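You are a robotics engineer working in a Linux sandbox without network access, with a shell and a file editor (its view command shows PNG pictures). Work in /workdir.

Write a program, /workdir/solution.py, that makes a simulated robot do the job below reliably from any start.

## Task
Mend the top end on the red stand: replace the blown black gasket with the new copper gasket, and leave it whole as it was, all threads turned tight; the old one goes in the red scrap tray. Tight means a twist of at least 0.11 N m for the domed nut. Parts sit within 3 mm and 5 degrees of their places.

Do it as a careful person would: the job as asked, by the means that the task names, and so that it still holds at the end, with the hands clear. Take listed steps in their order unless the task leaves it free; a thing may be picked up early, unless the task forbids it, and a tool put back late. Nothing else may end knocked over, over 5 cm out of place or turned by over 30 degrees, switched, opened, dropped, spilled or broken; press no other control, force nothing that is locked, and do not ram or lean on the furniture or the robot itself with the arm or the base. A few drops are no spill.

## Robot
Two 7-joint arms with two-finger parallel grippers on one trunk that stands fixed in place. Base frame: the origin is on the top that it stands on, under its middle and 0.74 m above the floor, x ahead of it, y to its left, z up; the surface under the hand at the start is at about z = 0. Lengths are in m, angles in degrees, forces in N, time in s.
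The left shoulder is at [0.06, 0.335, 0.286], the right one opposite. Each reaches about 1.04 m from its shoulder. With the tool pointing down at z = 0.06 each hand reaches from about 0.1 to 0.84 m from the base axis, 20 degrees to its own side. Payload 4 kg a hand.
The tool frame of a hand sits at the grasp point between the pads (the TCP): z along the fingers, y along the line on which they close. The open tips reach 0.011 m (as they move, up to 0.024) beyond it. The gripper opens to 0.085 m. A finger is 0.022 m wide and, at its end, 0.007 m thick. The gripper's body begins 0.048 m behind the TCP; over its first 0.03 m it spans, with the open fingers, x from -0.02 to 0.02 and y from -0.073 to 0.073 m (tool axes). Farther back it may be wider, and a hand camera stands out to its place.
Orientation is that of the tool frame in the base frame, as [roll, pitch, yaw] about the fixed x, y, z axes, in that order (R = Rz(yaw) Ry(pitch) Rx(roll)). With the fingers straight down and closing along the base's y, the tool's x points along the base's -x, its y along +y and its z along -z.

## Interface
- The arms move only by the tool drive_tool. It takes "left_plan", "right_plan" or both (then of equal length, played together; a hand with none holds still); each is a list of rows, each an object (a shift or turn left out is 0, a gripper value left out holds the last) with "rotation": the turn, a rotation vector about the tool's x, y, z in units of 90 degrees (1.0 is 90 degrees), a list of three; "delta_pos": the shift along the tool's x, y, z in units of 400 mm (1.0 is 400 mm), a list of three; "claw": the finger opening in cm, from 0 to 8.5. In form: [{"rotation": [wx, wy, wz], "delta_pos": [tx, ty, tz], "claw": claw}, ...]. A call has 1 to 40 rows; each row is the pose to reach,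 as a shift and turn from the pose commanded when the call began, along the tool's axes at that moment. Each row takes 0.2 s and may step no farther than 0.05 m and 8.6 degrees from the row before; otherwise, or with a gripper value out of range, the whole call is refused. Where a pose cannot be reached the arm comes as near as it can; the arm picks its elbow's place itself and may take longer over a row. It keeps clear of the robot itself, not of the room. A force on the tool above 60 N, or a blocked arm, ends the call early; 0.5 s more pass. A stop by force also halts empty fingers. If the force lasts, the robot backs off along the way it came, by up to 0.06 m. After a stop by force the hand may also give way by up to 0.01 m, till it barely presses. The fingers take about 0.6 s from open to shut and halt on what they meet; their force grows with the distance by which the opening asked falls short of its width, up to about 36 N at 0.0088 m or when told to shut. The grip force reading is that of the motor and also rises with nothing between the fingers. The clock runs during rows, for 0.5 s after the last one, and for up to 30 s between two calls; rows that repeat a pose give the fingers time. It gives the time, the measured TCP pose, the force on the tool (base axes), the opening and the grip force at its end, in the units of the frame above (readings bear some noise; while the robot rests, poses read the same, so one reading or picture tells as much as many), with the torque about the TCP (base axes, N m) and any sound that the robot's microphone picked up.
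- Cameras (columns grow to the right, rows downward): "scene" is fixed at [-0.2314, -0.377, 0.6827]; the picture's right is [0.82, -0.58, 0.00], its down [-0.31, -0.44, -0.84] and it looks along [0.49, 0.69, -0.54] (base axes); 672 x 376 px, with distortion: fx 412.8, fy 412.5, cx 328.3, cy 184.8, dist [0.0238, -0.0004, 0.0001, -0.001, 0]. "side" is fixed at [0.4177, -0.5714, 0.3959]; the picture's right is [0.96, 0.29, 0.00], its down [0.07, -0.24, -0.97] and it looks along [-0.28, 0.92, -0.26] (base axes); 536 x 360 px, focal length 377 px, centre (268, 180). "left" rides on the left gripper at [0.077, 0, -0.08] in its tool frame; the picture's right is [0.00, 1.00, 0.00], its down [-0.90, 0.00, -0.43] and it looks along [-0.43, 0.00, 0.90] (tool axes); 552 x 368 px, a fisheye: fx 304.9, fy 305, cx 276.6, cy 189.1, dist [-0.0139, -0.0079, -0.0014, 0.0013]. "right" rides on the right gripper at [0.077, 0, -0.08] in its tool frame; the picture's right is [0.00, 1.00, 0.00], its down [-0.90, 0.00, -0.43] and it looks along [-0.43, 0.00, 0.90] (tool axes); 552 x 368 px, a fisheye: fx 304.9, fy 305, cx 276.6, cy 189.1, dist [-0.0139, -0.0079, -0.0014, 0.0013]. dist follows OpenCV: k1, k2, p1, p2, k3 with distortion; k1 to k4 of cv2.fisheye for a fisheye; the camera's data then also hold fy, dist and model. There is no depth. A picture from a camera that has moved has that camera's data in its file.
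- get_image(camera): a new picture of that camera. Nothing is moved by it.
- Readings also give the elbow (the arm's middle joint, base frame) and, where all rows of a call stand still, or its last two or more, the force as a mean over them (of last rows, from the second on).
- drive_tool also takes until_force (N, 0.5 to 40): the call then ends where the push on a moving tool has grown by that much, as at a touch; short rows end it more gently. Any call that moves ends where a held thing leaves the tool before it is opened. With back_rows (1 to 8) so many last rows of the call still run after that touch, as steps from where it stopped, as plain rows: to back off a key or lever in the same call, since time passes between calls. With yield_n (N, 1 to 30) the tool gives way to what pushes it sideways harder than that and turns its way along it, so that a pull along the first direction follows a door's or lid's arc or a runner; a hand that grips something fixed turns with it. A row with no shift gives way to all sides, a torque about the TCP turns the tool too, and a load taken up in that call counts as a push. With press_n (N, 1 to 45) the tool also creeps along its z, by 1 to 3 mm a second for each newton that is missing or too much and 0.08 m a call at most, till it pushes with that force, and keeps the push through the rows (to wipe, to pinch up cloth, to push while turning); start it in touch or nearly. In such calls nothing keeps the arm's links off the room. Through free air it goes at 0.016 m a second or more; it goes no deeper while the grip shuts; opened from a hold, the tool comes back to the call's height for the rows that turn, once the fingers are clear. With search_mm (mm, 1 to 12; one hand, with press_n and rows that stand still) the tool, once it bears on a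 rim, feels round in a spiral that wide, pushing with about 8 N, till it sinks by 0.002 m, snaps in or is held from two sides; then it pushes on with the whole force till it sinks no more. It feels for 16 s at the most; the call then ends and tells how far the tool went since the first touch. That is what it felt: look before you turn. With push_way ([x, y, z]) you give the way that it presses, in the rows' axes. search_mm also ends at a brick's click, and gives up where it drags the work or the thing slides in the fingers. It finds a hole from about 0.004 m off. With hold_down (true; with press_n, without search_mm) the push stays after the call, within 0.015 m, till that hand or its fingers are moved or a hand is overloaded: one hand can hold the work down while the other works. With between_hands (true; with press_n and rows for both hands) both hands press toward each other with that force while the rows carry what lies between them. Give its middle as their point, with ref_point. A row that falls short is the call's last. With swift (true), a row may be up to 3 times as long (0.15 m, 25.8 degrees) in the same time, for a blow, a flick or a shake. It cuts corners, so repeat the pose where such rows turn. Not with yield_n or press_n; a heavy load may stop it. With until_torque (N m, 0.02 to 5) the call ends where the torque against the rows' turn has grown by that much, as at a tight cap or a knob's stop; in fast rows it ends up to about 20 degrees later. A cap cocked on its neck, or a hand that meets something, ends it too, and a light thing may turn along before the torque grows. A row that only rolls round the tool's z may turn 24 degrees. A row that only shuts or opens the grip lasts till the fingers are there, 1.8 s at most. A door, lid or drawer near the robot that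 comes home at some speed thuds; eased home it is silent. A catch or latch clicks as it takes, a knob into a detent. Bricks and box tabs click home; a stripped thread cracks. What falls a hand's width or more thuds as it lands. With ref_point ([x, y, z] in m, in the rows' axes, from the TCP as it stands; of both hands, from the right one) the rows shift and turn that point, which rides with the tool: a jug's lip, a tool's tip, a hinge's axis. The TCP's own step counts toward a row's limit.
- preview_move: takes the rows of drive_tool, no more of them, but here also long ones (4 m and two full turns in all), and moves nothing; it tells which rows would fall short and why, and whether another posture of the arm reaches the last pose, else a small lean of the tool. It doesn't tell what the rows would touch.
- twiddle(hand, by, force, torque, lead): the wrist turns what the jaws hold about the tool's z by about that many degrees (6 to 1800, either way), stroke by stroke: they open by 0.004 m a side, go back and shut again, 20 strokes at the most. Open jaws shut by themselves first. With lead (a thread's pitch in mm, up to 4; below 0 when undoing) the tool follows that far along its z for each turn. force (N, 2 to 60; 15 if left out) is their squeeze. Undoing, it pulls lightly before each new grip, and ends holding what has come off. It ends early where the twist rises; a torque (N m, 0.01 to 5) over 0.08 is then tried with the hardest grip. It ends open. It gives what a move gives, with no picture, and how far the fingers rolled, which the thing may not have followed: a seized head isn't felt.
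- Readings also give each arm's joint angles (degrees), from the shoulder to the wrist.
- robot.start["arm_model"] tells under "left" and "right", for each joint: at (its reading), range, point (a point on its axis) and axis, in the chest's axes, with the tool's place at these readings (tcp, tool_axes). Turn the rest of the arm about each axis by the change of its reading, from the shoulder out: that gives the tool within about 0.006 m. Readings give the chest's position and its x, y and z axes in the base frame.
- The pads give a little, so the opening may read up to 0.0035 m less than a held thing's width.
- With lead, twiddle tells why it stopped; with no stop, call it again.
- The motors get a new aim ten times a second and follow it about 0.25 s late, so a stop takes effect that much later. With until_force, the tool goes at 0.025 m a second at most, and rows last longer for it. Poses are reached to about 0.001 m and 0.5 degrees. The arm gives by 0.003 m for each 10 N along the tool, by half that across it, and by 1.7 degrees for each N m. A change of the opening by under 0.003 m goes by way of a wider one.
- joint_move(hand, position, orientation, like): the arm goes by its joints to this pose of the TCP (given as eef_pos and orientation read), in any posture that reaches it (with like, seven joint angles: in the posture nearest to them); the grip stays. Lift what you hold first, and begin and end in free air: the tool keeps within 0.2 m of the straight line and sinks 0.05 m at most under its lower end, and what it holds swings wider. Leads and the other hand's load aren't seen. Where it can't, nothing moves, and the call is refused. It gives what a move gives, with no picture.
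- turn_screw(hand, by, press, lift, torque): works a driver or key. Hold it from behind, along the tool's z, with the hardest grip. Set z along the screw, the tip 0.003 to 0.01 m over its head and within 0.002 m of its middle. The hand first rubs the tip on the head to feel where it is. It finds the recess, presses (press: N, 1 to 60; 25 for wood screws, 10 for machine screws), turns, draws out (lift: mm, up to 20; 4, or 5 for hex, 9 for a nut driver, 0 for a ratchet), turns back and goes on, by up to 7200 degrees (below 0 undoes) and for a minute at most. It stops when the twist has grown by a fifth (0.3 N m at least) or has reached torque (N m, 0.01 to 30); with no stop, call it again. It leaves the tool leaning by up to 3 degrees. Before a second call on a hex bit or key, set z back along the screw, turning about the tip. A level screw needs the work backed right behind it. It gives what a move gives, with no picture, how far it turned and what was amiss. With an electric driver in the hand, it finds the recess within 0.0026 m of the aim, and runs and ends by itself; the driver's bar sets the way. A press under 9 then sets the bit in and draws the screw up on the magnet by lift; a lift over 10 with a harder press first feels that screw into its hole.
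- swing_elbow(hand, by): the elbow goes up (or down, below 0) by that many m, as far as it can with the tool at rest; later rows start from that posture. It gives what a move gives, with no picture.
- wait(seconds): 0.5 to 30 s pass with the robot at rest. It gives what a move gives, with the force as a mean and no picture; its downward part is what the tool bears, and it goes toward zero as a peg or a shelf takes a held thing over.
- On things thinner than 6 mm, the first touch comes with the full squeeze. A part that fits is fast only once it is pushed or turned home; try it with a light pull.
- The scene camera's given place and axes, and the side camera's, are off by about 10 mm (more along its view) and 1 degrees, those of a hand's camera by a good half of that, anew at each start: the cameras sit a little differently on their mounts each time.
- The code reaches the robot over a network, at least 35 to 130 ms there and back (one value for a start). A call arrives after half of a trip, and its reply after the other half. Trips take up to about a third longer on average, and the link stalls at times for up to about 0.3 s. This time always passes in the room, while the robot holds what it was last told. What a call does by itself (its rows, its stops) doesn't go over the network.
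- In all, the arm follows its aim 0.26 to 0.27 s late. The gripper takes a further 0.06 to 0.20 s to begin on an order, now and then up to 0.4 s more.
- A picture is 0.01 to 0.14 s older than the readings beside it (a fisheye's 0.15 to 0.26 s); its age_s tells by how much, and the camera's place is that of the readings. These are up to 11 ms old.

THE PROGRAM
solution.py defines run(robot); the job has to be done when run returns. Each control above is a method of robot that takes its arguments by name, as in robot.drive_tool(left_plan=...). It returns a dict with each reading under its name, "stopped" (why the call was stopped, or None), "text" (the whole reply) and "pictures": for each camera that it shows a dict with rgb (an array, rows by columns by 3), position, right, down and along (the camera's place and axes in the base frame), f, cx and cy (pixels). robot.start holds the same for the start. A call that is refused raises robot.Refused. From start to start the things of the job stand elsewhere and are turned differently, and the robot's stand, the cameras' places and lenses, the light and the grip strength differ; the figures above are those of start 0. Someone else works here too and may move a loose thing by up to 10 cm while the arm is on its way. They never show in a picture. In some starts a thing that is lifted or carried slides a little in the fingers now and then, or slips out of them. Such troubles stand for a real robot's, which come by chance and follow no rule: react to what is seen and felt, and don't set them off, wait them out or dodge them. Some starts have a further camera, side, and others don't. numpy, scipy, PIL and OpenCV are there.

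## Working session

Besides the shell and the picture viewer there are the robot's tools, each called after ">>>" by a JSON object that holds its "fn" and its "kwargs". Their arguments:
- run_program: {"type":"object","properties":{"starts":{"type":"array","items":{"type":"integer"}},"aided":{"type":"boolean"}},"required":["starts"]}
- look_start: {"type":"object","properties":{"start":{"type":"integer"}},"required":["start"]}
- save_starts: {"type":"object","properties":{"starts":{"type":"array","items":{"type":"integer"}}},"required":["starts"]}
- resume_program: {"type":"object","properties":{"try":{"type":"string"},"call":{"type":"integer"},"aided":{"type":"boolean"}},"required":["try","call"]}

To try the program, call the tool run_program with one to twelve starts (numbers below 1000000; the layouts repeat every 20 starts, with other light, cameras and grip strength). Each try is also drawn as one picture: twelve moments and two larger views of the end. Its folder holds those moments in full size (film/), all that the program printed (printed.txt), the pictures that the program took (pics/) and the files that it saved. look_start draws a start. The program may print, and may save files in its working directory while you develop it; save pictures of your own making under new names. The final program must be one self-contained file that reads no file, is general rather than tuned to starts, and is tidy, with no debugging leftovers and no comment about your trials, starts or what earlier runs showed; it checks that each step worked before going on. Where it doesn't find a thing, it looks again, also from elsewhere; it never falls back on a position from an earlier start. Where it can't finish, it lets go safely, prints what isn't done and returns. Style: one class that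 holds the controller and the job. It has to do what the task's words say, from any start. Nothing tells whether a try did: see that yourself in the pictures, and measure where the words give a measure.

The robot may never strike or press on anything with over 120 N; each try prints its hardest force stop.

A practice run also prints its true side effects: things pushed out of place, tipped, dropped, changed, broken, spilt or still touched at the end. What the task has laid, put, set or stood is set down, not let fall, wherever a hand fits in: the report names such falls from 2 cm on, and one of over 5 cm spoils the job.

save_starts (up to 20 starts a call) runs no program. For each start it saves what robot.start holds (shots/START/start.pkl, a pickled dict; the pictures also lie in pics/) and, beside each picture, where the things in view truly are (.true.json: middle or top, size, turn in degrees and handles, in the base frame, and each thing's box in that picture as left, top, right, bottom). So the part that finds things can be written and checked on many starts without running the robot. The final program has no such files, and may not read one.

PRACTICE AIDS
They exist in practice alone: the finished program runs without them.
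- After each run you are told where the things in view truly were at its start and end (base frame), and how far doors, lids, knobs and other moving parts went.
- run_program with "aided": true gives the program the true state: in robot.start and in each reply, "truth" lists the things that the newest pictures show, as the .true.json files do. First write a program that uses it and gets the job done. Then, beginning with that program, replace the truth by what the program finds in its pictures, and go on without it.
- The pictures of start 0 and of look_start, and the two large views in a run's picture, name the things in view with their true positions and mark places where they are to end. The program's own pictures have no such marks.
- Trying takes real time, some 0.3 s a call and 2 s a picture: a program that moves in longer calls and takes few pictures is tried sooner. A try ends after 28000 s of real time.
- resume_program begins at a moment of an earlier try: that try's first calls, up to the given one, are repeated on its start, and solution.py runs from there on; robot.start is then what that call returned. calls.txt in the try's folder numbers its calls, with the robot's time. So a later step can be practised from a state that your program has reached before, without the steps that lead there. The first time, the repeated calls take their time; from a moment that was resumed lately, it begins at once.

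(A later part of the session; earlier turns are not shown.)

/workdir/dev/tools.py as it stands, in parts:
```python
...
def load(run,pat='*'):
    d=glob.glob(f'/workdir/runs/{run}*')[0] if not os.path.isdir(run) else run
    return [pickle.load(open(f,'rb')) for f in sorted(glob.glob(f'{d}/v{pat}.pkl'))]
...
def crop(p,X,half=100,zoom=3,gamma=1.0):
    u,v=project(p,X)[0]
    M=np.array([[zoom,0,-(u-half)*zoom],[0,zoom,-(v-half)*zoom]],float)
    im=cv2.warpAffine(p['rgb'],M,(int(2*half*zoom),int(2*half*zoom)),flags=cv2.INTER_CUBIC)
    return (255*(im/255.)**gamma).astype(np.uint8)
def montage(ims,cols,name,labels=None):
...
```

>>> {"fn": "run_program", "kwargs": {"starts": [1,4,10,12,13,17,18,19], "aided": true}}

```text
start 1: the program crashed; ended at 446 s after 110 calls; force stops 0; side effects: none; picture: runs/007_start1/film.png
truly, at the start (base frame, m): new copper gasket middle [0.415, -0.07, 0.021], turned -90.0 degrees; finned cylinder head middle [0.284, 0.109, 0.129], turned -90.0 degrees; camshaft middle [0.285, 0.115, 0.151], turned -90.0 degrees; rocker carrier middle [0.285, 0.105, 0.162], turned -90.0 degrees; domed nut middle [0.261, 0.134, 0.182], turned -90.0 degrees; domed nut middle [0.309, 0.134, 0.182], turned -90.0 degrees; domed nut middle [0.261, 0.076, 0.182], turned -90.0 degrees; domed nut middle [0.309, 0.076, 0.182], turned -90.0 degrees; blown black gasket middle [0.285, 0.095, 0.097], turned -90.0 degrees; scrap tray top [0.281, -0.058, 0.004], turned -99.0 degrees; top end leaflet middle [0.596, 0.035, 0.133], turned -86.0 degrees
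truly, at the end (base frame, m): new copper gasket middle [0.415, -0.07, 0.021], turned -90.0 degrees; finned cylinder head middle [0.284, 0.109, 0.129], turned -90.0 degrees; camshaft middle [0.285, 0.115, 0.151], turned -90.0 degrees; rocker carrier middle [0.414, 0.145, 0.025], turned -90.0 degrees; domed nut middle [0.275, 0.255, 0.009], turned -30.0 degrees; domed nut middle [0.31, 0.255, 0.009], turned -30.0 degrees; domed nut middle [0.345, 0.255, 0.009], turned -30.0 degrees; domed nut middle [0.24, 0.255, 0.009], turned -30.0 degrees; blown black gasket middle [0.285, 0.095, 0.097], turned -90.0 degrees; scrap tray top [0.281, -0.058, 0.004], turned -99.0 degrees; red scrap tray middle [0.281, -0.058, 0.012], turned -99.0 degrees; wooden gasket rest middle [0.415, -0.055, 0.01], turned -90.0 degrees; top end leaflet middle [0.596, 0.035, 0.133], turned -86.0 degrees; steel parts pan middle [0.415, 0.28, 0.008], turned -90.0 degrees; long steel sleeve middle [0.275, -0.255, 0.02], turned -90.0 degrees; black starter ratchet middle [0.35, -0.25, 0.005], turned -90.0 degrees
Traceback (most recent call last):
  File "solution.py", line 154, in run
    d.hop(p,h,tilt=t,claw=0.085); d.show('view'); d.pic(f'head_{h}_{elev}')
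    ~~~~~^^^^^^^^^^^^^^^^^^^^^^^
  File "solution.py", line 80, in hop
    return s.play(way)
           ~~~~~~^^^^^
  File "solution.py", line 45, in play
    s.last=s.r.drive_tool(right_plan=rows,**kw)
           ~~~~~~~~~~~~~~^^^^^^^^^^^^^^^^^^^^^^
Refused: row 2 steps farther than a row can; nothing moved

start 4: the program crashed; ended at 411 s after 107 calls; force stops 0; side effects: none; picture: runs/007_start4/film.png
truly, at the start (base frame, m): new copper gasket middle [0.313, -0.055, 0.021], turned -88.0 degrees; finned cylinder head middle [0.184, 0.109, 0.129], turned -90.0 degrees; camshaft middle [0.185, 0.115, 0.151], turned -90.0 degrees; rocker carrier middle [0.185, 0.105, 0.162], turned -90.0 degrees; domed nut middle [0.161, 0.134, 0.182], turned -90.0 degrees; domed nut middle [0.209, 0.134, 0.182], turned -90.0 degrees; domed nut middle [0.161, 0.076, 0.182], turned -90.0 degrees; domed nut middle [0.209, 0.076, 0.182], turned -90.0 degrees; blown black gasket middle [0.185, 0.095, 0.097], turned -90.0 degrees; scrap tray top [0.172, -0.085, 0.004], turned -90.0 degrees; top end leaflet middle [0.501, 0.054, 0.133], turned -85.0 degrees; wooden gasket rest middle [0.313, -0.039, 0.01], turned -88.0 degrees; ramp plate middle [0.35, -0.25, 0.007], turned -90.0 degrees; red scrap tray middle [0.172, -0.085, 0.012], turned -90.0 degrees; black starter ratchet middle [0.25, -0.25, 0.005], turned -90.0 degrees; steel parts pan middle [0.315, 0.28, 0.008], turned -90.0 degrees
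truly, at the end (base frame, m): new copper gasket middle [0.313, -0.055, 0.021], turned -88.0 degrees; finned cylinder head middle [0.184, 0.109, 0.129], turned -90.0 degrees; camshaft middle [0.185, 0.115, 0.151], turned -90.0 degrees; rocker carrier middle [0.185, 0.105, 0.162], turned -90.0 degrees; domed nut middle [0.161, 0.134, 0.182], turned -90.0 degrees; domed nut middle [0.209, 0.134, 0.182], turned -90.0 degrees; domed nut middle [0.161, 0.076, 0.182], turned -90.0 degrees; domed nut middle [0.145, 0.243, 0.009], turned -30.0 degrees; blown black gasket middle [0.185, 0.095, 0.097], turned -90.0 degrees; scrap tray top [0.172, -0.085, 0.004], turned -90.0 degrees; folded grey shorts middle [0.342, 0.612, 0.024], turned 1.0 degrees; folded grey shorts middle [0.356, 0.605, 0.008], turned -1.0 degrees; beige shorts middle [0.037, 0.611, 0.028], its own corners (two of the hem, then the upper outer ends) [[-0.037, 0.603, 0.001], [0.053, 0.704, 0.002], [0.003, 0.661, 0.023], [0.137, 0.65, 0.001]], the middle of its top edge [0.099, 0.665, 0.017], 20% lying open
Traceback (most recent call last):
  File "solution.py", line 154, in run
    d.hop(p,h,tilt=t,claw=0.085); d.show('view'); d.pic(f'head_{h}_{elev}')
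    ~~~~~^^^^^^^^^^^^^^^^^^^^^^^
  File "solution.py", line 80, in hop
    return s.play(way)
           ~~~~~~^^^^^
  File "solution.py", line 45, in play
    s.last=s.r.drive_tool(right_plan=rows,**kw)
           ~~~~~~~~~~~~~~^^^^^^^^^^^^^^^^^^^^^^
Refused: row 2 steps farther than a row can; nothing moved

start 10: the program crashed; ended at 449 s after 109 calls; force stops 0; side effects: none; picture: runs/007_start10/film.png
truly, at the start (base frame, m): new copper gasket middle [0.417, -0.104, 0.021], turned -93.0 degrees; finned cylinder head middle [0.284, 0.108, 0.129], turned -90.0 degrees; camshaft middle [0.285, 0.115, 0.151], turned -90.0 degrees; rocker carrier middle [0.285, 0.105, 0.162], turned -90.0 degrees; domed nut middle [0.261, 0.134, 0.182], turned -90.0 degrees; domed nut middle [0.309, 0.134, 0.182], turned -90.0 degrees; domed nut middle [0.261, 0.076, 0.182], turned -90.0 degrees; domed nut middle [0.309, 0.076, 0.182], turned -90.0 degrees; blown black gasket middle [0.285, 0.095, 0.097], turned -90.0 degrees; scrap tray top [0.267, -0.053, 0.004], turned -99.0 degrees; wooden gasket rest middle [0.417, -0.089, 0.01], turned -93.0 degrees; steel parts pan middle [0.415, 0.28, 0.008], turned -90.0 degrees; top end leaflet middle [0.591, 0.148, 0.133], turned -86.0 degrees; red scrap tray middle [0.267, -0.053, 0.012], turned -99.0 degrees; long steel sleeve middle [0.275, -0.255, 0.02], turned -90.0 degrees; black starter ratchet middle [0.35, -0.25, 0.005], turned -90.0 degrees
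truly, at the end (base frame, m): new copper gasket middle [0.417, -0.104, 0.021], turned -93.0 degrees; finned cylinder head middle [0.284, 0.108, 0.129], turned -90.0 degrees; camshaft middle [0.285, 0.115, 0.151], turned -90.0 degrees; rocker carrier middle [0.416, 0.145, 0.025], turned -90.0 degrees; domed nut middle [0.275, 0.256, 0.009], turned -30.0 degrees; domed nut middle [0.31, 0.254, 0.009], turned -30.0 degrees; domed nut middle [0.344, 0.255, 0.009], turned -30.0 degrees; domed nut middle [0.24, 0.255, 0.009], turned -30.0 degrees; blown black gasket middle [0.285, 0.095, 0.097], turned -90.0 degrees; scrap tray top [0.267, -0.053, 0.004], turned -99.0 degrees; red scrap tray middle [0.267, -0.053, 0.012], turned -99.0 degrees; wooden gasket rest middle [0.417, -0.089, 0.01], turned -93.0 degrees; top end leaflet middle [0.591, 0.148, 0.133], turned -86.0 degrees; steel parts pan middle [0.415, 0.28, 0.008], turned -90.0 degrees; long steel sleeve middle [0.275, -0.255, 0.02], turned -90.0 degrees; black starter ratchet middle [0.35, -0.25, 0.005], turned -90.0 degrees
Traceback (most recent call last):
  File "solution.py", line 154, in run
    d.hop(p,h,tilt=t,claw=0.085); d.show('view'); d.pic(f'head_{h}_{elev}')
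    ~~~~~^^^^^^^^^^^^^^^^^^^^^^^
  File "solution.py", line 80, in hop
    return s.play(way)
           ~~~~~~^^^^^
  File "solution.py", line 45, in play
    s.last=s.r.drive_tool(right_plan=rows,**kw)
           ~~~~~~~~~~~~~~^^^^^^^^^^^^^^^^^^^^^^
Refused: row 2 steps farther than a row can; nothing moved

start 12: the program crashed; ended at 410 s after 107 calls; force stops 0; side effects: none; picture: runs/007_start12/film.png
truly, at the start (base frame, m): new copper gasket middle [0.32, -0.058, 0.021], turned -105.0 degrees; finned cylinder head middle [0.184, 0.108, 0.129], turned -90.0 degrees; camshaft middle [0.185, 0.115, 0.151], turned -90.0 degrees; rocker carrier middle [0.185, 0.105, 0.162], turned -90.0 degrees; domed nut middle [0.161, 0.134, 0.182], turned -90.0 degrees; domed nut middle [0.209, 0.134, 0.182], turned -90.0 degrees; domed nut middle [0.161, 0.076, 0.182], turned -90.0 degrees; domed nut middle [0.209, 0.076, 0.182], turned -90.0 degrees; blown black gasket middle [0.185, 0.095, 0.097], turned -90.0 degrees; scrap tray top [0.172, -0.085, 0.004], turned -90.0 degrees; top end leaflet middle [0.515, 0.119, 0.133], turned -89.0 degrees; wooden gasket rest middle [0.324, -0.043, 0.01], turned -105.0 degrees; steel parts pan middle [0.315, 0.28, 0.008], turned -90.0 degrees; ramp plate middle [0.35, -0.25, 0.007], turned -90.0 degrees
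truly, at the end (base frame, m): new copper gasket middle [0.32, -0.058, 0.021], turned -105.0 degrees; finned cylinder head middle [0.184, 0.109, 0.129], turned -90.0 degrees; camshaft middle [0.185, 0.115, 0.151], turned -90.0 degrees; rocker carrier middle [0.185, 0.105, 0.162], turned -90.0 degrees; domed nut middle [0.161, 0.134, 0.182], turned -90.0 degrees; domed nut middle [0.209, 0.134, 0.182], turned -90.0 degrees; domed nut middle [0.161, 0.076, 0.182], turned -90.0 degrees; domed nut middle [0.142, 0.248, 0.009], turned -30.0 degrees; blown black gasket middle [0.185, 0.095, 0.097], turned -90.0 degrees; scrap tray top [0.172, -0.085, 0.004], turned -90.0 degrees; folded grey shorts middle [0.342, 0.611, 0.024], turned 1.0 degrees; beige shorts middle [0.038, 0.611, 0.028], its own corners (two of the hem, then the upper outer ends) [[-0.037, 0.603, 0.001], [0.053, 0.704, 0.002], [0.003, 0.661, 0.023], [0.137, 0.65, 0.001]], the middle of its top edge [0.099, 0.665, 0.017], 20% lying open
Traceback (most recent call last):
  File "solution.py", line 154, in run
    d.hop(p,h,tilt=t,claw=0.085); d.show('view'); d.pic(f'head_{h}_{elev}')
    ~~~~~^^^^^^^^^^^^^^^^^^^^^^^
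  File "solution.py", line 80, in hop
    return s.play(way)
           ~~~~~~^^^^^
  File "solution.py", line 45, in play
    s.last=s.r.drive_tool(right_plan=rows,**kw)
           ~~~~~~~~~~~~~~^^^^^^^^^^^^^^^^^^^^^^
Refused: row 2 steps farther than a row can; nothing moved

start 13: the program crashed; ended at 458 s after 110 calls; force stops 0; side effects: none; picture: runs/007_start13/film.png
truly, at the start (base frame, m): new copper gasket middle [0.405, -0.081, 0.021], turned -99.0 degrees; finned cylinder head middle [0.284, 0.109, 0.129], turned -90.0 degrees; camshaft middle [0.285, 0.115, 0.151], turned -90.0 degrees; rocker carrier middle [0.285, 0.105, 0.162], turned -90.0 degrees; domed nut middle [0.261, 0.134, 0.182], turned -90.0 degrees; domed nut middle [0.309, 0.134, 0.182], turned -90.0 degrees; domed nut middle [0.261, 0.076, 0.182], turned -90.0 degrees; domed nut middle [0.309, 0.076, 0.182], turned -90.0 degrees; blown black gasket middle [0.285, 0.095, 0.097], turned -90.0 degrees; scrap tray top [0.272, -0.085, 0.004], turned -90.0 degrees; wooden gasket rest middle [0.408, -0.066, 0.01], turned -99.0 degrees; red scrap tray middle [0.272, -0.085, 0.012], turned -90.0 degrees; steel parts pan middle [0.415, 0.28, 0.008], turned -90.0 degrees; top end leaflet middle [0.602, 0.129, 0.133], turned -86.0 degrees; long steel sleeve middle [0.275, -0.255, 0.02], turned -90.0 degrees; black starter ratchet middle [0.35, -0.25, 0.005], turned -90.0 degrees
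truly, at the end (base frame, m): new copper gasket middle [0.405, -0.081, 0.021], turned -99.0 degrees; finned cylinder head middle [0.284, 0.109, 0.129], turned -90.0 degrees; camshaft middle [0.285, 0.115, 0.151], turned -90.0 degrees; rocker carrier middle [0.414, 0.145, 0.025], turned -90.0 degrees; domed nut middle [0.275, 0.255, 0.009], turned -30.0 degrees; domed nut middle [0.311, 0.255, 0.009], turned -30.0 degrees; domed nut middle [0.346, 0.254, 0.009], turned -30.0 degrees; domed nut middle [0.24, 0.255, 0.009], turned -30.0 degrees; blown black gasket middle [0.285, 0.095, 0.097], turned -90.0 degrees; scrap tray top [0.272, -0.085, 0.004], turned -90.0 degrees; red scrap tray middle [0.272, -0.085, 0.012], turned -90.0 degrees; wooden gasket rest middle [0.408, -0.066, 0.01], turned -99.0 degrees; steel parts pan middle [0.415, 0.28, 0.008], turned -90.0 degrees; top end leaflet middle [0.602, 0.129, 0.133], turned -86.0 degrees; long steel sleeve middle [0.275, -0.255, 0.02], turned -90.0 degrees; black starter ratchet middle [0.35, -0.25, 0.005], turned -90.0 degrees
Traceback (most recent call last):
  File "solution.py", line 154, in run
    d.hop(p,h,tilt=t,claw=0.085); d.show('view'); d.pic(f'head_{h}_{elev}')
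    ~~~~~^^^^^^^^^^^^^^^^^^^^^^^
  File "solution.py", line 80, in hop
    return s.play(way)
           ~~~~~~^^^^^
  File "solution.py", line 45, in play
    s.last=s.r.drive_tool(right_plan=rows,**kw)
           ~~~~~~~~~~~~~~^^^^^^^^^^^^^^^^^^^^^^
Refused: row 2 steps farther than a row can; nothing moved

start 17: the program crashed; ended at 409 s after 106 calls; force stops 0; side effects: none; picture: runs/007_start17/film.png
truly, at the start (base frame, m): new copper gasket middle [0.306, -0.109, 0.021], turned -101.0 degrees; finned cylinder head middle [0.184, 0.108, 0.129], turned -90.0 degrees; camshaft middle [0.185, 0.115, 0.151], turned -90.0 degrees; rocker carrier middle [0.185, 0.105, 0.162], turned -90.0 degrees; domed nut middle [0.161, 0.134, 0.182], turned -90.0 degrees; domed nut middle [0.209, 0.134, 0.182], turned -90.0 degrees; domed nut middle [0.161, 0.076, 0.182], turned -90.0 degrees; domed nut middle [0.209, 0.076, 0.182], turned -90.0 degrees; blown black gasket middle [0.185, 0.095, 0.097], turned -90.0 degrees; scrap tray top [0.172, -0.085, 0.004], turned -90.0 degrees; top end leaflet middle [0.496, 0.034, 0.133], turned -87.0 degrees; steel parts pan middle [0.315, 0.28, 0.008], turned -90.0 degrees; wooden gasket rest middle [0.309, -0.094, 0.01], turned -101.0 degrees; folded grey shorts middle [0.342, 0.611, 0.024], turned 1.0 degrees; folded grey shorts middle [0.356, 0.604, 0.008], turned -1.0 degrees
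truly, at the end (base frame, m): new copper gasket middle [0.306, -0.109, 0.021], turned -101.0 degrees; finned cylinder head middle [0.184, 0.109, 0.129], turned -90.0 degrees; camshaft middle [0.185, 0.115, 0.151], turned -90.0 degrees; rocker carrier middle [0.185, 0.105, 0.162], turned -90.0 degrees; domed nut middle [0.161, 0.134, 0.182], turned -90.0 degrees; domed nut middle [0.209, 0.134, 0.182], turned -90.0 degrees; domed nut middle [0.161, 0.076, 0.182], turned -90.0 degrees; domed nut middle [0.145, 0.244, 0.009], turned -31.0 degrees; blown black gasket middle [0.185, 0.095, 0.097], turned -90.0 degrees; scrap tray top [0.172, -0.085, 0.004], turned -90.0 degrees; folded grey shorts middle [0.342, 0.611, 0.024], turned 1.0 degrees; folded grey shorts middle [0.356, 0.604, 0.008], turned -1.0 degrees
Traceback (most recent call last):
  File "solution.py", line 154, in run
    d.hop(p,h,tilt=t,claw=0.085); d.show('view'); d.pic(f'head_{h}_{elev}')
    ~~~~~^^^^^^^^^^^^^^^^^^^^^^^
  File "solution.py", line 80, in hop
    return s.play(way)
           ~~~~~~^^^^^
  File "solution.py", line 45, in play
    s.last=s.r.drive_tool(right_plan=rows,**kw)
           ~~~~~~~~~~~~~~^^^^^^^^^^^^^^^^^^^^^^
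Refused: row 2 steps farther than a row can; nothing moved

start 18: the program crashed; ended at 408 s after 107 calls; force stops 0; side effects: none; picture: runs/007_start18/film.png
truly, at the start (base frame, m): new copper gasket middle [0.306, -0.068, 0.021], turned -86.0 degrees; finned cylinder head middle [0.184, 0.108, 0.129], turned -90.0 degrees; camshaft middle [0.185, 0.115, 0.151], turned -90.0 degrees; rocker carrier middle [0.185, 0.105, 0.162], turned -90.0 degrees; domed nut middle [0.161, 0.134, 0.182], turned -90.0 degrees; domed nut middle [0.209, 0.134, 0.182], turned -90.0 degrees; domed nut middle [0.161, 0.076, 0.182], turned -90.0 degrees; domed nut middle [0.209, 0.076, 0.182], turned -90.0 degrees; blown black gasket middle [0.185, 0.095, 0.097], turned -90.0 degrees; scrap tray top [0.172, -0.085, 0.004], turned -90.0 degrees; top end leaflet middle [0.49, 0.128, 0.133], turned -93.0 degrees; wooden gasket rest middle [0.305, -0.052, 0.01], turned -86.0 degrees; steel parts pan middle [0.315, 0.28, 0.008], turned -90.0 degrees
truly, at the end (base frame, m): new copper gasket middle [0.306, -0.068, 0.021], turned -86.0 degrees; finned cylinder head middle [0.184, 0.108, 0.129], turned -90.0 degrees; camshaft middle [0.185, 0.115, 0.151], turned -90.0 degrees; rocker carrier middle [0.185, 0.105, 0.162], turned -90.0 degrees; domed nut middle [0.161, 0.134, 0.182], turned -90.0 degrees; domed nut middle [0.209, 0.134, 0.182], turned -90.0 degrees; domed nut middle [0.161, 0.076, 0.182], turned -90.0 degrees; domed nut middle [0.145, 0.242, 0.009], turned -21.0 degrees; blown black gasket middle [0.185, 0.095, 0.097], turned -90.0 degrees; scrap tray top [0.172, -0.085, 0.004], turned -90.0 degrees; folded grey shorts middle [0.342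, 0.611, 0.024], turned 1.0 degrees; folded grey shorts middle [0.356, 0.604, 0.008], turned -1.0 degrees
Traceback (most recent call last):
  File "solution.py", line 154, in run
    d.hop(p,h,tilt=t,claw=0.085); d.show('view'); d.pic(f'head_{h}_{elev}')
    ~~~~~^^^^^^^^^^^^^^^^^^^^^^^
  File "solution.py", line 80, in hop
    return s.play(way)
           ~~~~~~^^^^^
  File "solution.py", line 45, in play
    s.last=s.r.drive_tool(right_plan=rows,**kw)
           ~~~~~~~~~~~~~~^^^^^^^^^^^^^^^^^^^^^^
Refused: row 2 steps farther than a row can; nothing moved

start 19: the program crashed; ended at 448 s after 110 calls; force stops 0; side effects: none; picture: runs/007_start19/film.png
truly, at the start (base frame, m): new copper gasket middle [0.389, -0.083, 0.021], turned -73.0 degrees; finned cylinder head middle [0.234, 0.109, 0.129], turned -90.0 degrees; camshaft middle [0.235, 0.115, 0.151], turned -90.0 degrees; rocker carrier middle [0.235, 0.105, 0.162], turned -90.0 degrees; domed nut middle [0.211, 0.134, 0.182], turned -90.0 degrees; domed nut middle [0.259, 0.134, 0.182], turned -90.0 degrees; domed nut middle [0.211, 0.076, 0.182], turned -90.0 degrees; domed nut middle [0.259, 0.076, 0.182], turned -90.0 degrees; blown black gasket middle [0.235, 0.095, 0.097], turned -90.0 degrees; scrap tray top [0.222, -0.085, 0.004], turned -90.0 degrees; top end leaflet middle [0.554, 0.035, 0.133], turned -90.0 degrees; steel parts pan middle [0.365, 0.28, 0.008], turned -90.0 degrees; wooden gasket rest middle [0.384, -0.068, 0.01], turned -73.0 degrees
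truly, at the end (base frame, m): new copper gasket middle [0.389, -0.083, 0.021], turned -73.0 degrees; finned cylinder head middle [0.234, 0.109, 0.129], turned -90.0 degrees; camshaft middle [0.235, 0.115, 0.151], turned -90.0 degrees; rocker carrier middle [0.236, 0.105, 0.162], turned -89.0 degrees; domed nut middle [0.223, 0.255, 0.009], turned -30.0 degrees; domed nut middle [0.259, 0.255, 0.009], turned -30.0 degrees; domed nut middle [0.295, 0.255, 0.009], turned -30.0 degrees; domed nut middle [0.19, 0.255, 0.009], turned -30.0 degrees; blown black gasket middle [0.235, 0.095, 0.097], turned -90.0 degrees; scrap tray top [0.222, -0.085, 0.004], turned -90.0 degrees; red scrap tray middle [0.222, -0.085, 0.012], turned -90.0 degrees; wooden gasket rest middle [0.384, -0.068, 0.01], turned -73.0 degrees; top end leaflet middle [0.554, 0.035, 0.133], turned -90.0 degrees; steel parts pan middle [0.365, 0.28, 0.008], turned -90.0 degrees; long steel sleeve middle [0.225, -0.255, 0.02], turned -90.0 degrees; black starter ratchet middle [0.3, -0.25, 0.005], turned -90.0 degrees
Traceback (most recent call last):
  File "solution.py", line 154, in run
    d.hop(p,h,tilt=t,claw=0.085); d.show('view'); d.pic(f'head_{h}_{elev}')
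    ~~~~~^^^^^^^^^^^^^^^^^^^^^^^
  File "solution.py", line 80, in hop
    return s.play(way)
           ~~~~~~^^^^^
  File "solution.py", line 45, in play
    s.last=s.r.drive_tool(right_plan=rows,**kw)
           ~~~~~~~~~~~~~~^^^^^^^^^^^^^^^^^^^^^^
Refused: row 2 steps farther than a row can; nothing moved
```

```bash
cd /workdir; grep -v stroke runs/007_start4/log.txt | grep -v '0.182\]' | cut -c1-210 | head -70
```

```text
at t 12.1 p [0.2088, 0.076, 0.2005] e [-0.2, 0.0, 0.0] [-0.1, 0.2, -0.0] h -90 F [-1.1, 0.9, -0.8] M [0.02, 0.01, -0.04] op 0.0235 g 0.0 J [110, 33, 63, 100, -32, 67, -128] 
still on t 83.7 p [0.2092, 0.0763, 0.2081] e [0.2, 0.3, -0.2] [0.1, -0.0, -0.1] h 210 F [0.2, -0.7, -0.6] M [0.01, 0.06, -0.01] op 0.0141 g 27.9 J [26, 59, -95, 96, 59, 91, 86] stopped in row 4 (right hand): th
off t 95.3 p [0.2085, 0.0759, 0.2152] e [-0.5, -0.1, 0.2] [-0.0, -0.1, -0.2] h 210 F [1.0, -0.2, -0.2] M [-0.02, 0.01, -0.01] op 0.0141 g 27.8 J [26, 53, -88, 95, 53, 85, 91] 
   T domed nut [0.209, 0.076, 0.217] 150.0 0 [0.208, 0.226]
low t 100.5 p [0.1446, 0.2429, 0.24] e [4.6, -12.1, 200.0] [-0.1, -0.2, 0.1] h 30 F [-0.1, 0.6, 0.0] M [0.02, -0.03, 0.02] op 0.0141 g 27.2 J [100, 43, 41, 62, -27, 83, -34] 
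set t 101.7 p [0.1443, 0.2427, 0.2348] e [4.3, -12.3, 214.8] [-0.1, -0.3, 0.2] h 30 F [0.1, 0.6, 0.0] M [0.03, 0.01, -0.01] op 0.0141 g 28.1 J [100, 44, 41, 63, -27, 83, -34] 
   T domed nut [0.145, 0.243, 0.009] -30.0 0 [0.0, 0.018]
at t 108.1 p [0.1453, 0.2426, 0.3922] e [-15.7, 108.6, 191.7] [0.1, -0.2, 120.1] h -90 F [0.7, -0.7, 0.2] M [-0.02, -0.02, 0.02] op 0.0264 g 0.1 J [85, 42, 13, 30, -9, 109, -48] 
off t 192.9 p [0.1434, 0.2403, 0.3994] e [-17.6, 106.3, 185.4] [0.7, -0.5, 64.4] h 210 F [-0.7, 0.4, -0.6] M [-0.04, 0.01, 0.0] op 0.0001 g 22.9 J [68, 51, -77, 28, 60, 118, 175] 
   T domed nut [0.145, 0.243, 0.009] -30.0 0 [0.0, 0.018]
low t 198.9 p [0.1001, 0.264, 0.4116] e [-74.9, 9.0, 371.6] [1.2, -0.9, 64.3] h 30 F [0.3, 0.8, 0.6] M [0.03, 0.0, 0.04] op 0.0001 g 22.2 J [86, 48, 0, 12, 0, 118, 8] 
set t 200.7 p [0.0994, 0.2636, 0.3913] e [-75.6, 8.6, 371.3] [1.2, -0.9, 64.3] h 30 F [0.0, 0.5, -0.2] M [-0.01, -0.02, 0.02] op 0.0001 g 22.5 J [86, 44, 0, 24, 0, 110, 8] 
   T domed nut [0.145, 0.243, 0.009] -30.0 0 [0.0, 0.018]
at t 205.3 p [0.0988, 0.2614, 0.3949] e [-110.2, 127.4, 194.4] [0.6, 3.7, -175.7] h -90 F [0.1, 0.0, -1.0] M [0.0, -0.02, -0.02] op 0.0258 g 0.1 J [86, 43, 0, 27, 0, 108, 8] 
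off t 288.4 p [0.0969, 0.2586, 0.4013] e [-112.1, 124.6, 187.3] [2.7, -1.9, 69.1] h 210 F [1.6, -0.1, -0.4] M [0.01, 0.03, -0.02] op 0.0 g 23.3 J [73, 52, -84, 27, 67, 117, 175] 
   T domed nut [0.145, 0.243, 0.009] -30.0 0 [0.0, 0.018]
low t 293.5 p [0.039, 0.278, 0.4142] e [-171.0, 23.0, 374.2] [3.1, -2.4, 68.7] h 30 F [0.1, 0.8, -0.7] M [-0.03, 0.01, 0.0] op 0.0 g 22.9 J [92, 50, -1, 9, 1, 118, 7] 
set t 295.3 p [0.0402, 0.2793, 0.3942] e [-169.8, 24.3, 374.2] [3.2, -2.4, 68.9] h 30 F [-0.5, 0.0, -0.2] M [-0.03, 0.0, 0.01] op 0.0 g 22.3 J [92, 46, -1, 22, 1, 109, 7] 
   T domed nut [0.145, 0.243, 0.009] -30.0 0 [0.0, 0.018]
at t 300.6 p [0.0401, 0.2767, 0.3977] e [-120.9, 200.7, 197.2] [0.7, 6.4, -171.1] h -90 F [0.3, -0.7, 0.2] M [-0.03, 0.03, 0.01] op 0.0261 g 0.1 J [92, 44, -1, 24, 1, 108, 7] 
off t 383.1 p [0.0384, 0.2742, 0.4032] e [-122.6, 198.2, 189.2] [4.1, -3.4, 73.1] h 210 F [-0.3, 0.4, 0.7] M [-0.02, 0.01, -0.01] op 0.0002 g 22.5 J [81, 54, -88, 24, 74, 117, 175] 
   T domed nut [0.145, 0.243, 0.009] -30.0 0 [0.0, 0.018]
low t 388.6 p [0.021, 0.2857, 0.4162] e [-224.0, 30.7, 376.2] [4.4, -3.5, 73.0] h 30 F [0.2, 0.0, -0.2] M [0.0, 0.04, 0.0] op 0.0002 g 22.3 J [94, 50, 9, 7, -8, 118, 10] 
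set t 391.1 p [0.0215, 0.2867, 0.3941] e [-223.5, 31.7, 374.1] [4.3, -3.5, 73.0] h 30 F [-0.6, -0.3, 0.2] M [0.0, -0.01, -0.02] op 0.0002 g 22.7 J [96, 45, 9, 22, -7, 108, 11] 
   T domed nut [0.145, 0.243, 0.009] -30.0 0 [0.0, 0.018]
carrier t 396.9 p [0.0206, 0.2838, 0.3948] e [-164.4, 178.8, 195.3] [4.0, -5.3, 103.0] h 0 F [0.8, 0.0, 0.7] M [0.03, -0.01, -0.02] op 0.0 g 22.9 J [96, 44, 9, 26, -6, 105, 12] 
carrier up t 399.1 p [0.0207, 0.281, 0.4278] e [-164.3, 176.0, 162.8] [4.2, -5.4, 103.0] h 0 F [0.8, 0.2, -0.7] M [0.0, 0.05, -0.01] op 0.0 g 22.7 J [94, 50, 8, 6, -7, 118, 10] 
w t 400.1 p [0.0205, 0.281, 0.4278] e [-164.5, 176.0, 162.8] [4.2, -5.4, 103.0] h 0 F [-0.8, 0.1, -1.0] M [0.0, 0.0, 0.02] op 0.0 g 22.9 J [94, 50, 8, 6, -7, 118, 10] 
   T camshaft [0.185, 0.115, 0.151] -90.0 1 [0.131, 0.172]
   T rocker carrier [0.185, 0.105, 0.162] -90.0 0 [0.137, 0.187]
   T rocker carrier [0.185, 0.105, 0.162] -90.0 0 [0.137, 0.187]
set t 403.2 p [0.0194, 0.2826, 0.4033] e [-295.6, 137.6, 353.3] [4.2, -5.5, 103.0] h 0 F [-1.3, -0.7, -0.8] M [0.02, 0.0, -0.01] op 0.0 g 22.3 J [94, 44, 2, 23, -1, 107, 10] 
   T rocker carrier [0.185, 0.105, 0.162] -90.0 0 [0.137, 0.187]
view t 406.3 p [0.0201, 0.2781, 0.4354] e [-129.7, 173.1, 225.7] [-18.3, 12.4, 101.8] h 0 F [0.4, -1.1, -1.1] M [-0.02, -0.01, 0.01] op 0.0298 g 0.0 J [94, 49, 2, 6, -2, 119, 10] 
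view t 407.1 p [0.0202, 0.2778, 0.4375] e [-152.3, 172.8, 237.1] [4.8, -6.1, 103.1] h 0 F [-0.4, -1.0, 0.4] M [0.01, 0.01, 0.01] op 0.0298 g 0.1 J [94, 49, 2, 6, -2, 119, 10] 
view t 407.9 p [0.0201, 0.2761, 0.441] e [-207.2, 171.1, 214.6] [27.0, -23.7, 100.6] h 0 F [0.8, 0.8, -0.7] M [0.0, -0.03, 0.02] op 0.0298 g 0.1 J [94, 48, 2, 6, -1, 119, 10] 
view t 408.7 p [0.0217, 0.2687, 0.4506] e [-193.2, 193.6, 224.2] [18.6, -38.0, 143.7] h -45 F [-0.9, -0.3, 0.3] M [0.03, 0.03, -0.05] op 0.0298 g 0.1 J [94, 46, 2, 9, -1, 118, 10] 
view t 409.5 p [0.0224, 0.2626, 0.459] e [-162.6, 145.1, 258.6] [1.2, 11.1, -166.5] h -90 F [0.5, -0.5, -0.6] M [0.05, 0.0, 0.04] op 0.0298 g 0.0 J [94, 45, 2, 10, -1, 118, 10] 
view t 410.4 p [0.0223, 0.2608, 0.4625] e [-162.7, 213.2, 234.4] [-3.6, 53.4, -158.2] h -90 F [0.1, -0.2, -0.7] M [0.0, 0.01, 0.01] op 0.0298 g 0.0 J [94, 44, 2, 10, -1, 118, 10] 
```

```bash
cd /workdir; grep -v stroke runs/007_start19/log.txt | grep -v 'domed' | cut -c1-215 | tail -22|head -17; echo;  grep -v stroke runs/007_start1/log.txt | grep -v 'domed' | cut -c1-215 | tail -15; ls runs/007_start1/*.pkl | tail -8; cd dev; python3 -c "
from tools import *
P=load('007_start1')[-6:]
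montage([crop(p,[0.285,0.105,0.145],105,3,1.0) for p in P],3,'a',[p['tag'] for p in P])
"
```

```text
off t 299.3 p [0.2592, 0.1338, 0.2146] e [0.2, -0.2, -0.4] [0.2, 0.1, -0.2] h 210 F [0.2, -0.1, -0.5] M [0.0, 0.0, 0.0] op 0.0139 g 21.8 J [30, 55, -81, 81, 54, 88, 102] 
low t 305.9 p [0.2594, 0.2541, 0.0387] e [-0.6, -0.9, -1.3] [-0.0, -0.1, 0.1] h 30 F [0.8, -0.6, 1.1] M [0.0, -0.02, -0.01] op 0.0139 g 21.9 J [87, 60, 36, 67, -35, 64, -20] 
set t 307.6 p [0.2593, 0.2549, 0.0273] e [-0.7, -0.1, 0.1] [0.0, -0.2, 0.1] h 30 F [-0.2, 1.3, 0.4] M [0.02, -0.05, -0.02] op 0.0139 g 21.9 J [87, 61, 36, 67, -35, 62, -20] stopped in row 5 (right hand): the force o
at t 317.6 p [0.2113, 0.0755, 0.2008] e [0.3, -0.5, 0.3] [-0.1, 0.0, -0.0] h -90 F [0.3, 1.0, -0.5] M [0.0, -0.02, 0.04] op 0.0241 g 0.0 J [113, 36, 69, 100, -36, 70, -124] 
still on t 389.7 p [0.2111, 0.076, 0.2086] e [0.1, 0.0, 0.2] [0.1, 0.0, -0.3] h 210 F [-0.6, -0.6, 0.5] M [0.04, 0.02, 0.04] op 0.0141 g 21.6 J [25, 53, -87, 96, 53, 84, 91] stopped in row 3 (right hand): the force 
off t 401.2 p [0.2116, 0.0761, 0.2148] e [0.6, 0.1, -0.2] [-0.0, 0.2, -0.1] h 210 F [0.1, 0.5, 0.3] M [0.02, -0.01, -0.02] op 0.0141 g 21.7 J [25, 53, -88, 95, 53, 85, 92] 
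low t 408.1 p [0.2956, 0.2545, 0.0394] e [0.6, -0.5, -0.6] [-0.1, 0.0, 0.3] h 30 F [-0.3, -0.4, 0.4] M [-0.01, 0.01, 0.02] op 0.0141 g 21.7 J [84, 62, 37, 62, -35, 66, -18] 
set t 409.8 p [0.2949, 0.2553, 0.027] e [-0.1, 0.3, -0.1] [-0.1, -0.1, 0.3] h 30 F [0.6, -1.0, -0.4] M [0.01, -0.01, -0.01] op 0.0141 g 21.5 J [83, 63, 36, 63, -35, 64, -18] stopped in row 5 (right hand): the force 
carrier t 418.7 p [0.2353, 0.1043, 0.1996] e [0.3, -0.7, 0.1] [-0.1, -0.1, 0.1] h 0 F [-1.0, 1.2, -0.2] M [-0.02, 0.08, 0.01] op 0.0161 g 22.0 J [99, 33, 50, 93, -27, 67, -43] 
carrier up t 422.3 p [0.2354, 0.1053, 0.265] e [0.4, 0.3, 0.0] [0.0, -0.1, 0.1] h 0 F [0.5, 0.8, 0.5] M [0.01, 0.01, -0.01] op 0.0 g 16.2 J [100, 30, 52, 85, -24, 77, -46] 
w t 423.4 p [0.2353, 0.1052, 0.2647] e [0.3, 0.2, -0.3] [-0.1, -0.1, 0.1] h 0 F [-0.5, -0.5, 0.2] M [-0.03, 0.01, 0.02] op 0.0 g 16.4 J [100, 30, 52, 85, -24, 77, -46] 
   T camshaft [0.235, 0.115, 0.151] -90.0 1 [0.131, 0.172]
   T rocker carrier [0.235, 0.105, 0.162] -89.0 0 [0.138, 0.187]
   T rocker carrier [0.235, 0.105, 0.162] -89.0 0 [0.138, 0.187]
set t 429.2 p [0.2772, 0.1182, 0.1973] e [0.9, 0.5, 0.5] [0.0, -0.1, 0.1] h 0 F [0.3, 0.3, -0.2] M [0.01, 0.01, 0.02] op 0.0 g 16.2 J [93, 37, 49, 87, -29, 70, -40] stopped in row 22 (right hand): the force on the t
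   T rocker carrier [0.236, 0.105, 0.162] -89.0 0 [0.138, 0.187]
view t 434.2 p [0.2004, 0.1053, 0.2109] e [0.6, 0.3, 1.2] [-0.4, -0.0, -0.1] h 0 F [0.0, 0.5, -0.4] M [-0.04, 0.01, 0.01] op 0.0852 g 0.0 J [127, 34, 60, 101, -6, 53, -72] 

set t 407.7 p [0.3447, 0.255, 0.0276] e [-0.3, 0.0, 0.2] [-0.0, -0.0, -0.1] h 30 F [-1.2, -0.5, 0.7] M [0.0, 0.02, 0.03] op 0.0138 g 41.0 J [76, 64, 32, 56, -32, 67, -18] stopped in row 5 (right hand): the force on 
carrier t 416.4 p [0.2858, 0.1048, 0.1991] e [0.8, -0.2, -0.4] [0.1, -0.1, 0.1] h 0 F [0.6, 1.6, 1.1] M [-0.03, -0.03, 0.03] op 0.016 g 40.5 J [89, 34, 44, 88, -25, 68, -40] 
carrier up t 420.0 p [0.2846, 0.1045, 0.265] e [-0.4, -0.5, 0.0] [0.1, 0.0, 0.1] h 0 F [-0.5, 0.6, -0.9] M [-0.01, -0.02, -0.03] op 0.016 g 40.4 J [90, 30, 45, 81, -22, 77, -44] 
w t 421.0 p [0.2845, 0.1045, 0.2648] e [-0.5, -0.5, -0.2] [0.1, 0.0, 0.1] h 0 F [-0.3, 0.7, -2.4] M [-0.02, -0.02, 0.0] op 0.016 g 40.6 J [90, 30, 45, 81, -22, 77, -44] 
   T camshaft [0.285, 0.115, 0.151] -90.0 1 [0.131, 0.172]
   T rocker carrier [0.284, 0.105, 0.228] -90.0 0 [0.203, 0.252]
   T rocker carrier [0.414, 0.144, 0.037] -90.0 0 [0.013, 0.062]
set t 425.7 p [0.4146, 0.1449, 0.0616] e [-0.4, -0.1, -0.3] [0.1, 0.1, 0.1] h 0 F [-0.3, -0.3, -1.0] M [0.0, 0.02, -0.03] op 0.016 g 40.7 J [72, 56, 38, 73, -35, 63, -30] stopped in row 6 (right hand): the force on 
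   T rocker carrier [0.414, 0.145, 0.025] -90.0 0 [0.0, 0.049]
view t 431.4 p [0.2504, 0.1046, 0.2097] e [0.6, -0.4, 0.0] [0.0, 0.2, -0.1] h 0 F [-0.4, 0.3, -0.9] M [0.0, 0.03, -0.02] op 0.0853 g 0.1 J [120, 34, 58, 100, -6, 50, -66] 
view t 434.2 p [0.2724, 0.1046, 0.1998] e [-0.1, -0.4, -0.6] [-0.2, -0.2, 0.1] h 0 F [0.1, -0.6, -0.1] M [0.04, -0.02, -0.03] op 0.0853 g 0.0 J [93, 34, 47, 89, -26, 68, -41] 
view t 436.7 p [0.3271, 0.1045, 0.2257] e [-0.2, -0.5, -0.7] [-0.1, 0.2, 0.1] h 0 F [-1.0, -0.3, 0.5] M [0.02, -0.05, 0.01] op 0.0853 g 0.2 J [65, 46, 38, 64, -39, 100, -30] 
view t 439.5 p [0.3145, 0.0753, 0.2268] e [-0.4, 0.2, 0.4] [-0.1, -0.1, -0.1] h -45 F [-1.1, 0.7, 0.3] M [0.02, -0.03, -0.03] op 0.0853 g 0.0 J [73, 33, 49, 93, -49, 79, -56] 
view t 442.8 p [0.2851, 0.1166, 0.201] e [0.1, -0.9, 0.6] [-0.0, -0.1, -0.1] h -90 F [0.2, -0.1, 0.0] M [0.01, 0.0, 0.01] op 0.0853 g 0.1 J [99, 44, 66, 86, -40, 76, -120] 
view t 445.4 p [0.2851, 0.0472, 0.2276] e [0.1, -0.4, -0.5] [0.1, -0.0, -0.2] h -90 F [0.1, 0.8, -0.3] M [-0.01, -0.01, -0.02] op 0.0853 g 0.0 J [98, 17, 66, 121, -58, 49, -86] 
runs/007_start1/v019_right_carrierlow.pkl
runs/007_start1/v020_right_carrierset.pkl
runs/007_start1/v021_right_head_0_0.pkl
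runs/007_start1/v022_right_head_0_25.5.pkl
runs/007_start1/v023_right_head_0_50.pkl
runs/007_start1/v024_right_head_-45_50.pkl
runs/007_start1/v025_right_head_-90_25.5.pkl
runs/007_start1/v026_right_head_-90_55.pkl
```

View /workdir/pics/a.png

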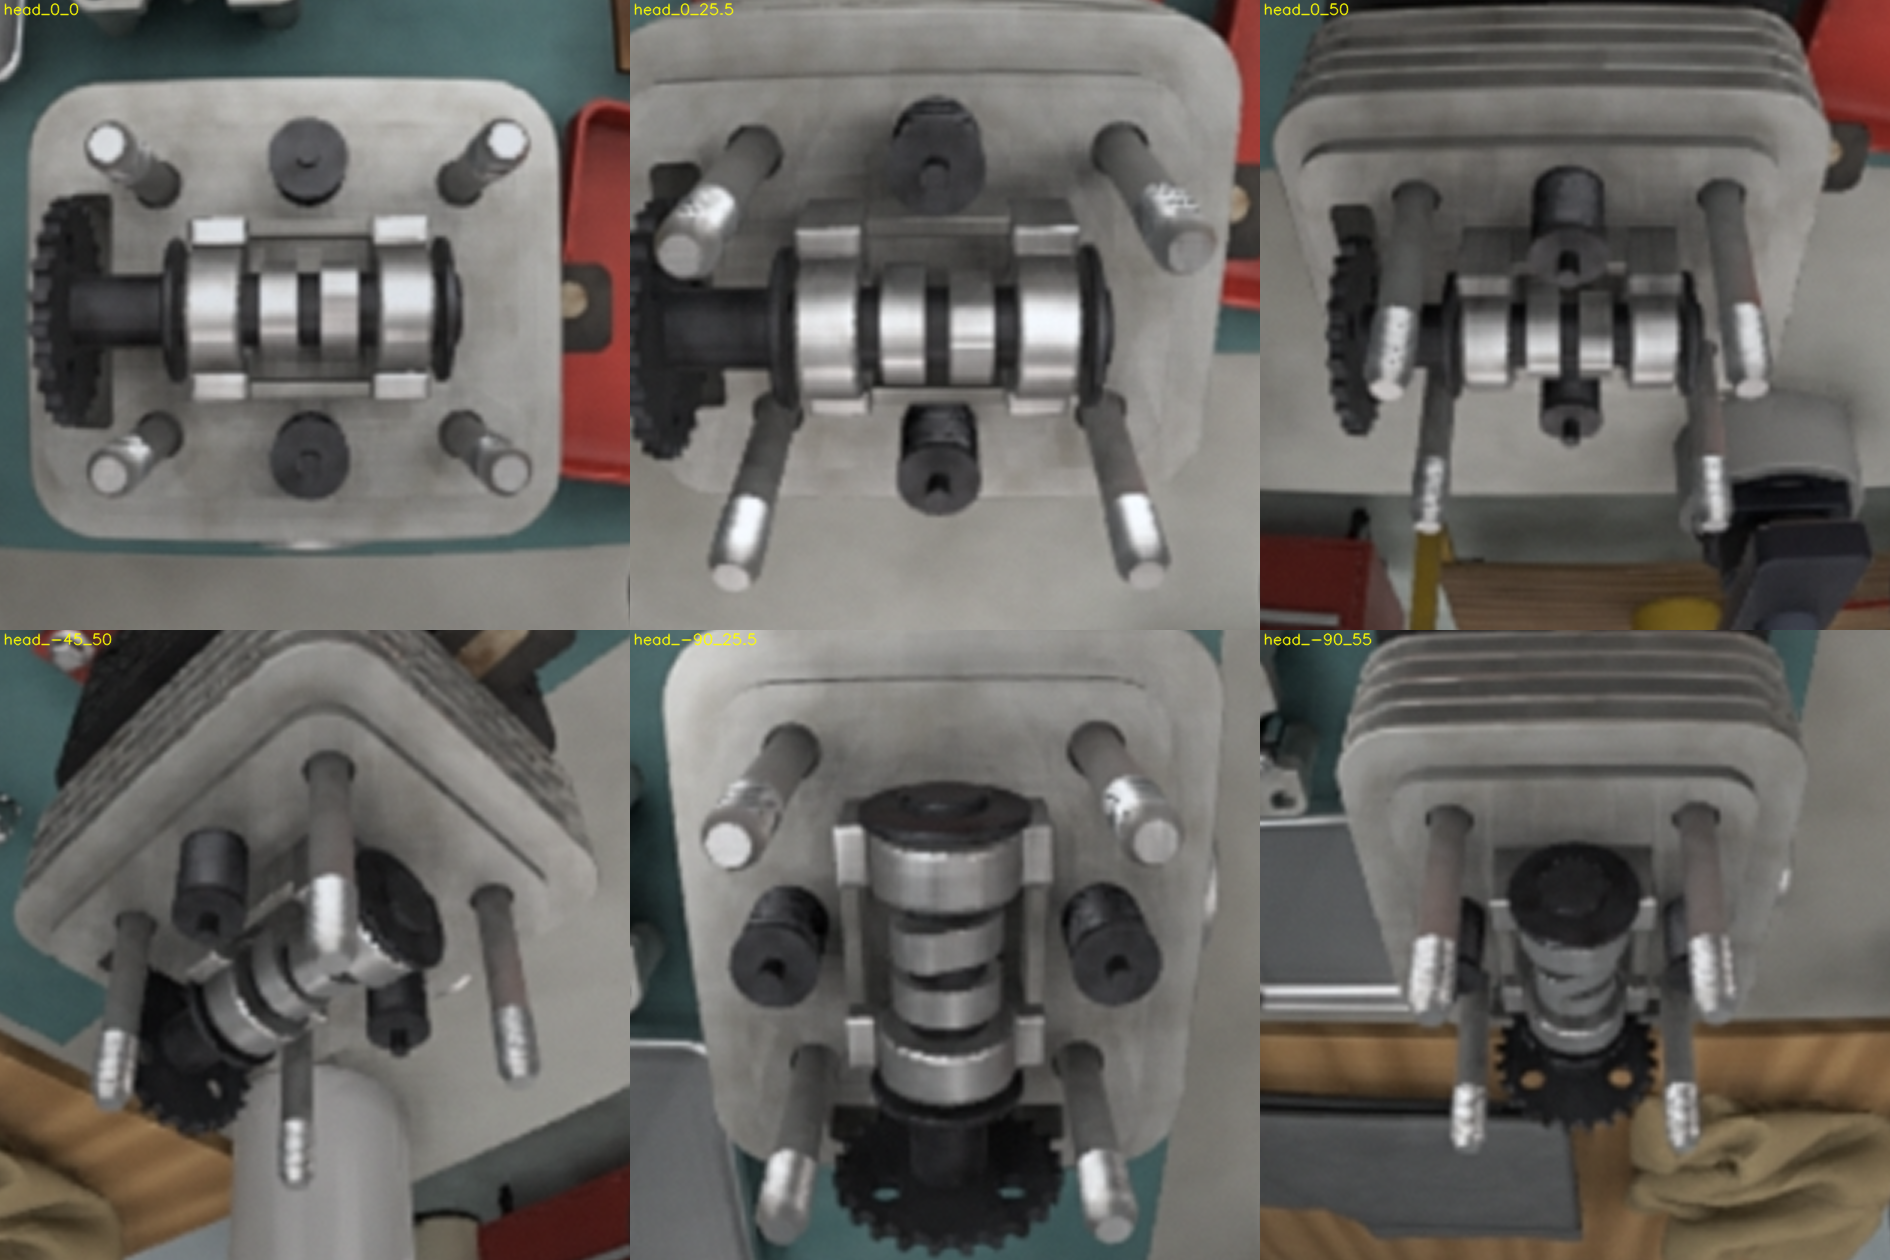

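```bash
cd /workdir/dev; tail -32 ../runs/007_start19/calls.txt | head -18 | tr '\n' ';'; python3 -c "
from tools import *
P=load('007_start19')
Q=[p for p in P if p['tag'] in('carriergrip','carrierup','carrierlow')]
for p in Q: print(p['tag'],p['t'],p['right_eef_pos'],p['right_opening'])
Q+=[p for p in load('007_start1') if p['tag'] in('carriergrip','carrierup','carrierset')]
montage([p['rgb'] for p in Q],3,'a',[p['tag'] for p in Q])
"; for s in 10 13; do grep 'carrier up\|^w \|^carrier' ../runs/007_start$s/log.txt | cut -c1-200; done
```

```text
78 408.1 s drive_tool;79 408.2 s get_image;80 409.8 s drive_tool;81 410.8 s drive_tool;82 412.2 s drive_tool;83 412.2 s get_image;84 415.5 s drive_tool;85 415.5 s get_image;86 417.1 s drive_tool;87 418.7 s drive_tool;88 418.7 s get_image;89 422.3 s drive_tool;90 423.4 s wait;91 423.4 s get_image;92 424.2 s drive_tool;93 424.2 s get_image;94 429.2 s drive_tool;95 430.2 s drive_tool;carriergrip 418.7 [0.2353, 0.1043, 0.1996] 0.0161
carrierup 423.4 [0.2353, 0.1052, 0.2647] 0.0
carrierlow 424.2 [0.2365, 0.1051, 0.2648] 0.0
carrier t 418.0 p [0.2845, 0.1048, 0.1992] e [-0.5, -0.2, -0.3] [-0.1, -0.1, 0.1] h 0 F [-1.2, -0.2, 0.4] M [-0.06, 0.0, -0.01] op 0.0163 g 37.7 J [93, 37, 52, 88, -30, 70, -37] 
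carrier up t 421.8 p [0.2846, 0.1047, 0.2644] e [-0.4, -0.3, -0.6] [0.0, -0.1, 0.1] h 0 F [0.2, 0.2, -2.3] M [0.04, -0.01, 0.02] op 0.0163 g 37.7 J [94, 33, 54, 81, -26, 79, -40] 
w t 422.9 p [0.2845, 0.1047, 0.2643] e [-0.5, -0.3, -0.7] [-0.1, -0.1, 0.1] h 0 F [0.5, 0.2, -3.2] M [-0.03, 0.03, 0.03] op 0.0163 g 37.1 J [94, 33, 54, 81, -26, 79, -40] 
carrier t 428.4 p [0.2853, 0.1053, 0.2] e [0.3, 0.3, 0.5] [-0.2, 0.2, 0.0] h 0 F [0.7, -0.5, 1.3] M [-0.04, 0.07, -0.02] op 0.0161 g 41.7 J [92, 36, 50, 88, -29, 70, -38] 
carrier up t 432.1 p [0.2854, 0.1048, 0.265] e [0.4, -0.2, 0.0] [-0.1, 0.1, 0.0] h 0 F [-0.4, -0.4, -1.4] M [-0.02, 0.02, 0.01] op 0.0161 g 41.3 J [93, 33, 52, 81, -26, 79, -40] 
w t 433.2 p [0.2853, 0.1047, 0.2651] e [0.3, -0.3, 0.1] [-0.1, 0.1, 0.0] h 0 F [-0.5, -0.2, -2.3] M [0.01, 0.03, -0.02] op 0.0161 g 42.0 J [93, 33, 52, 81, -26, 79, -40] 
```

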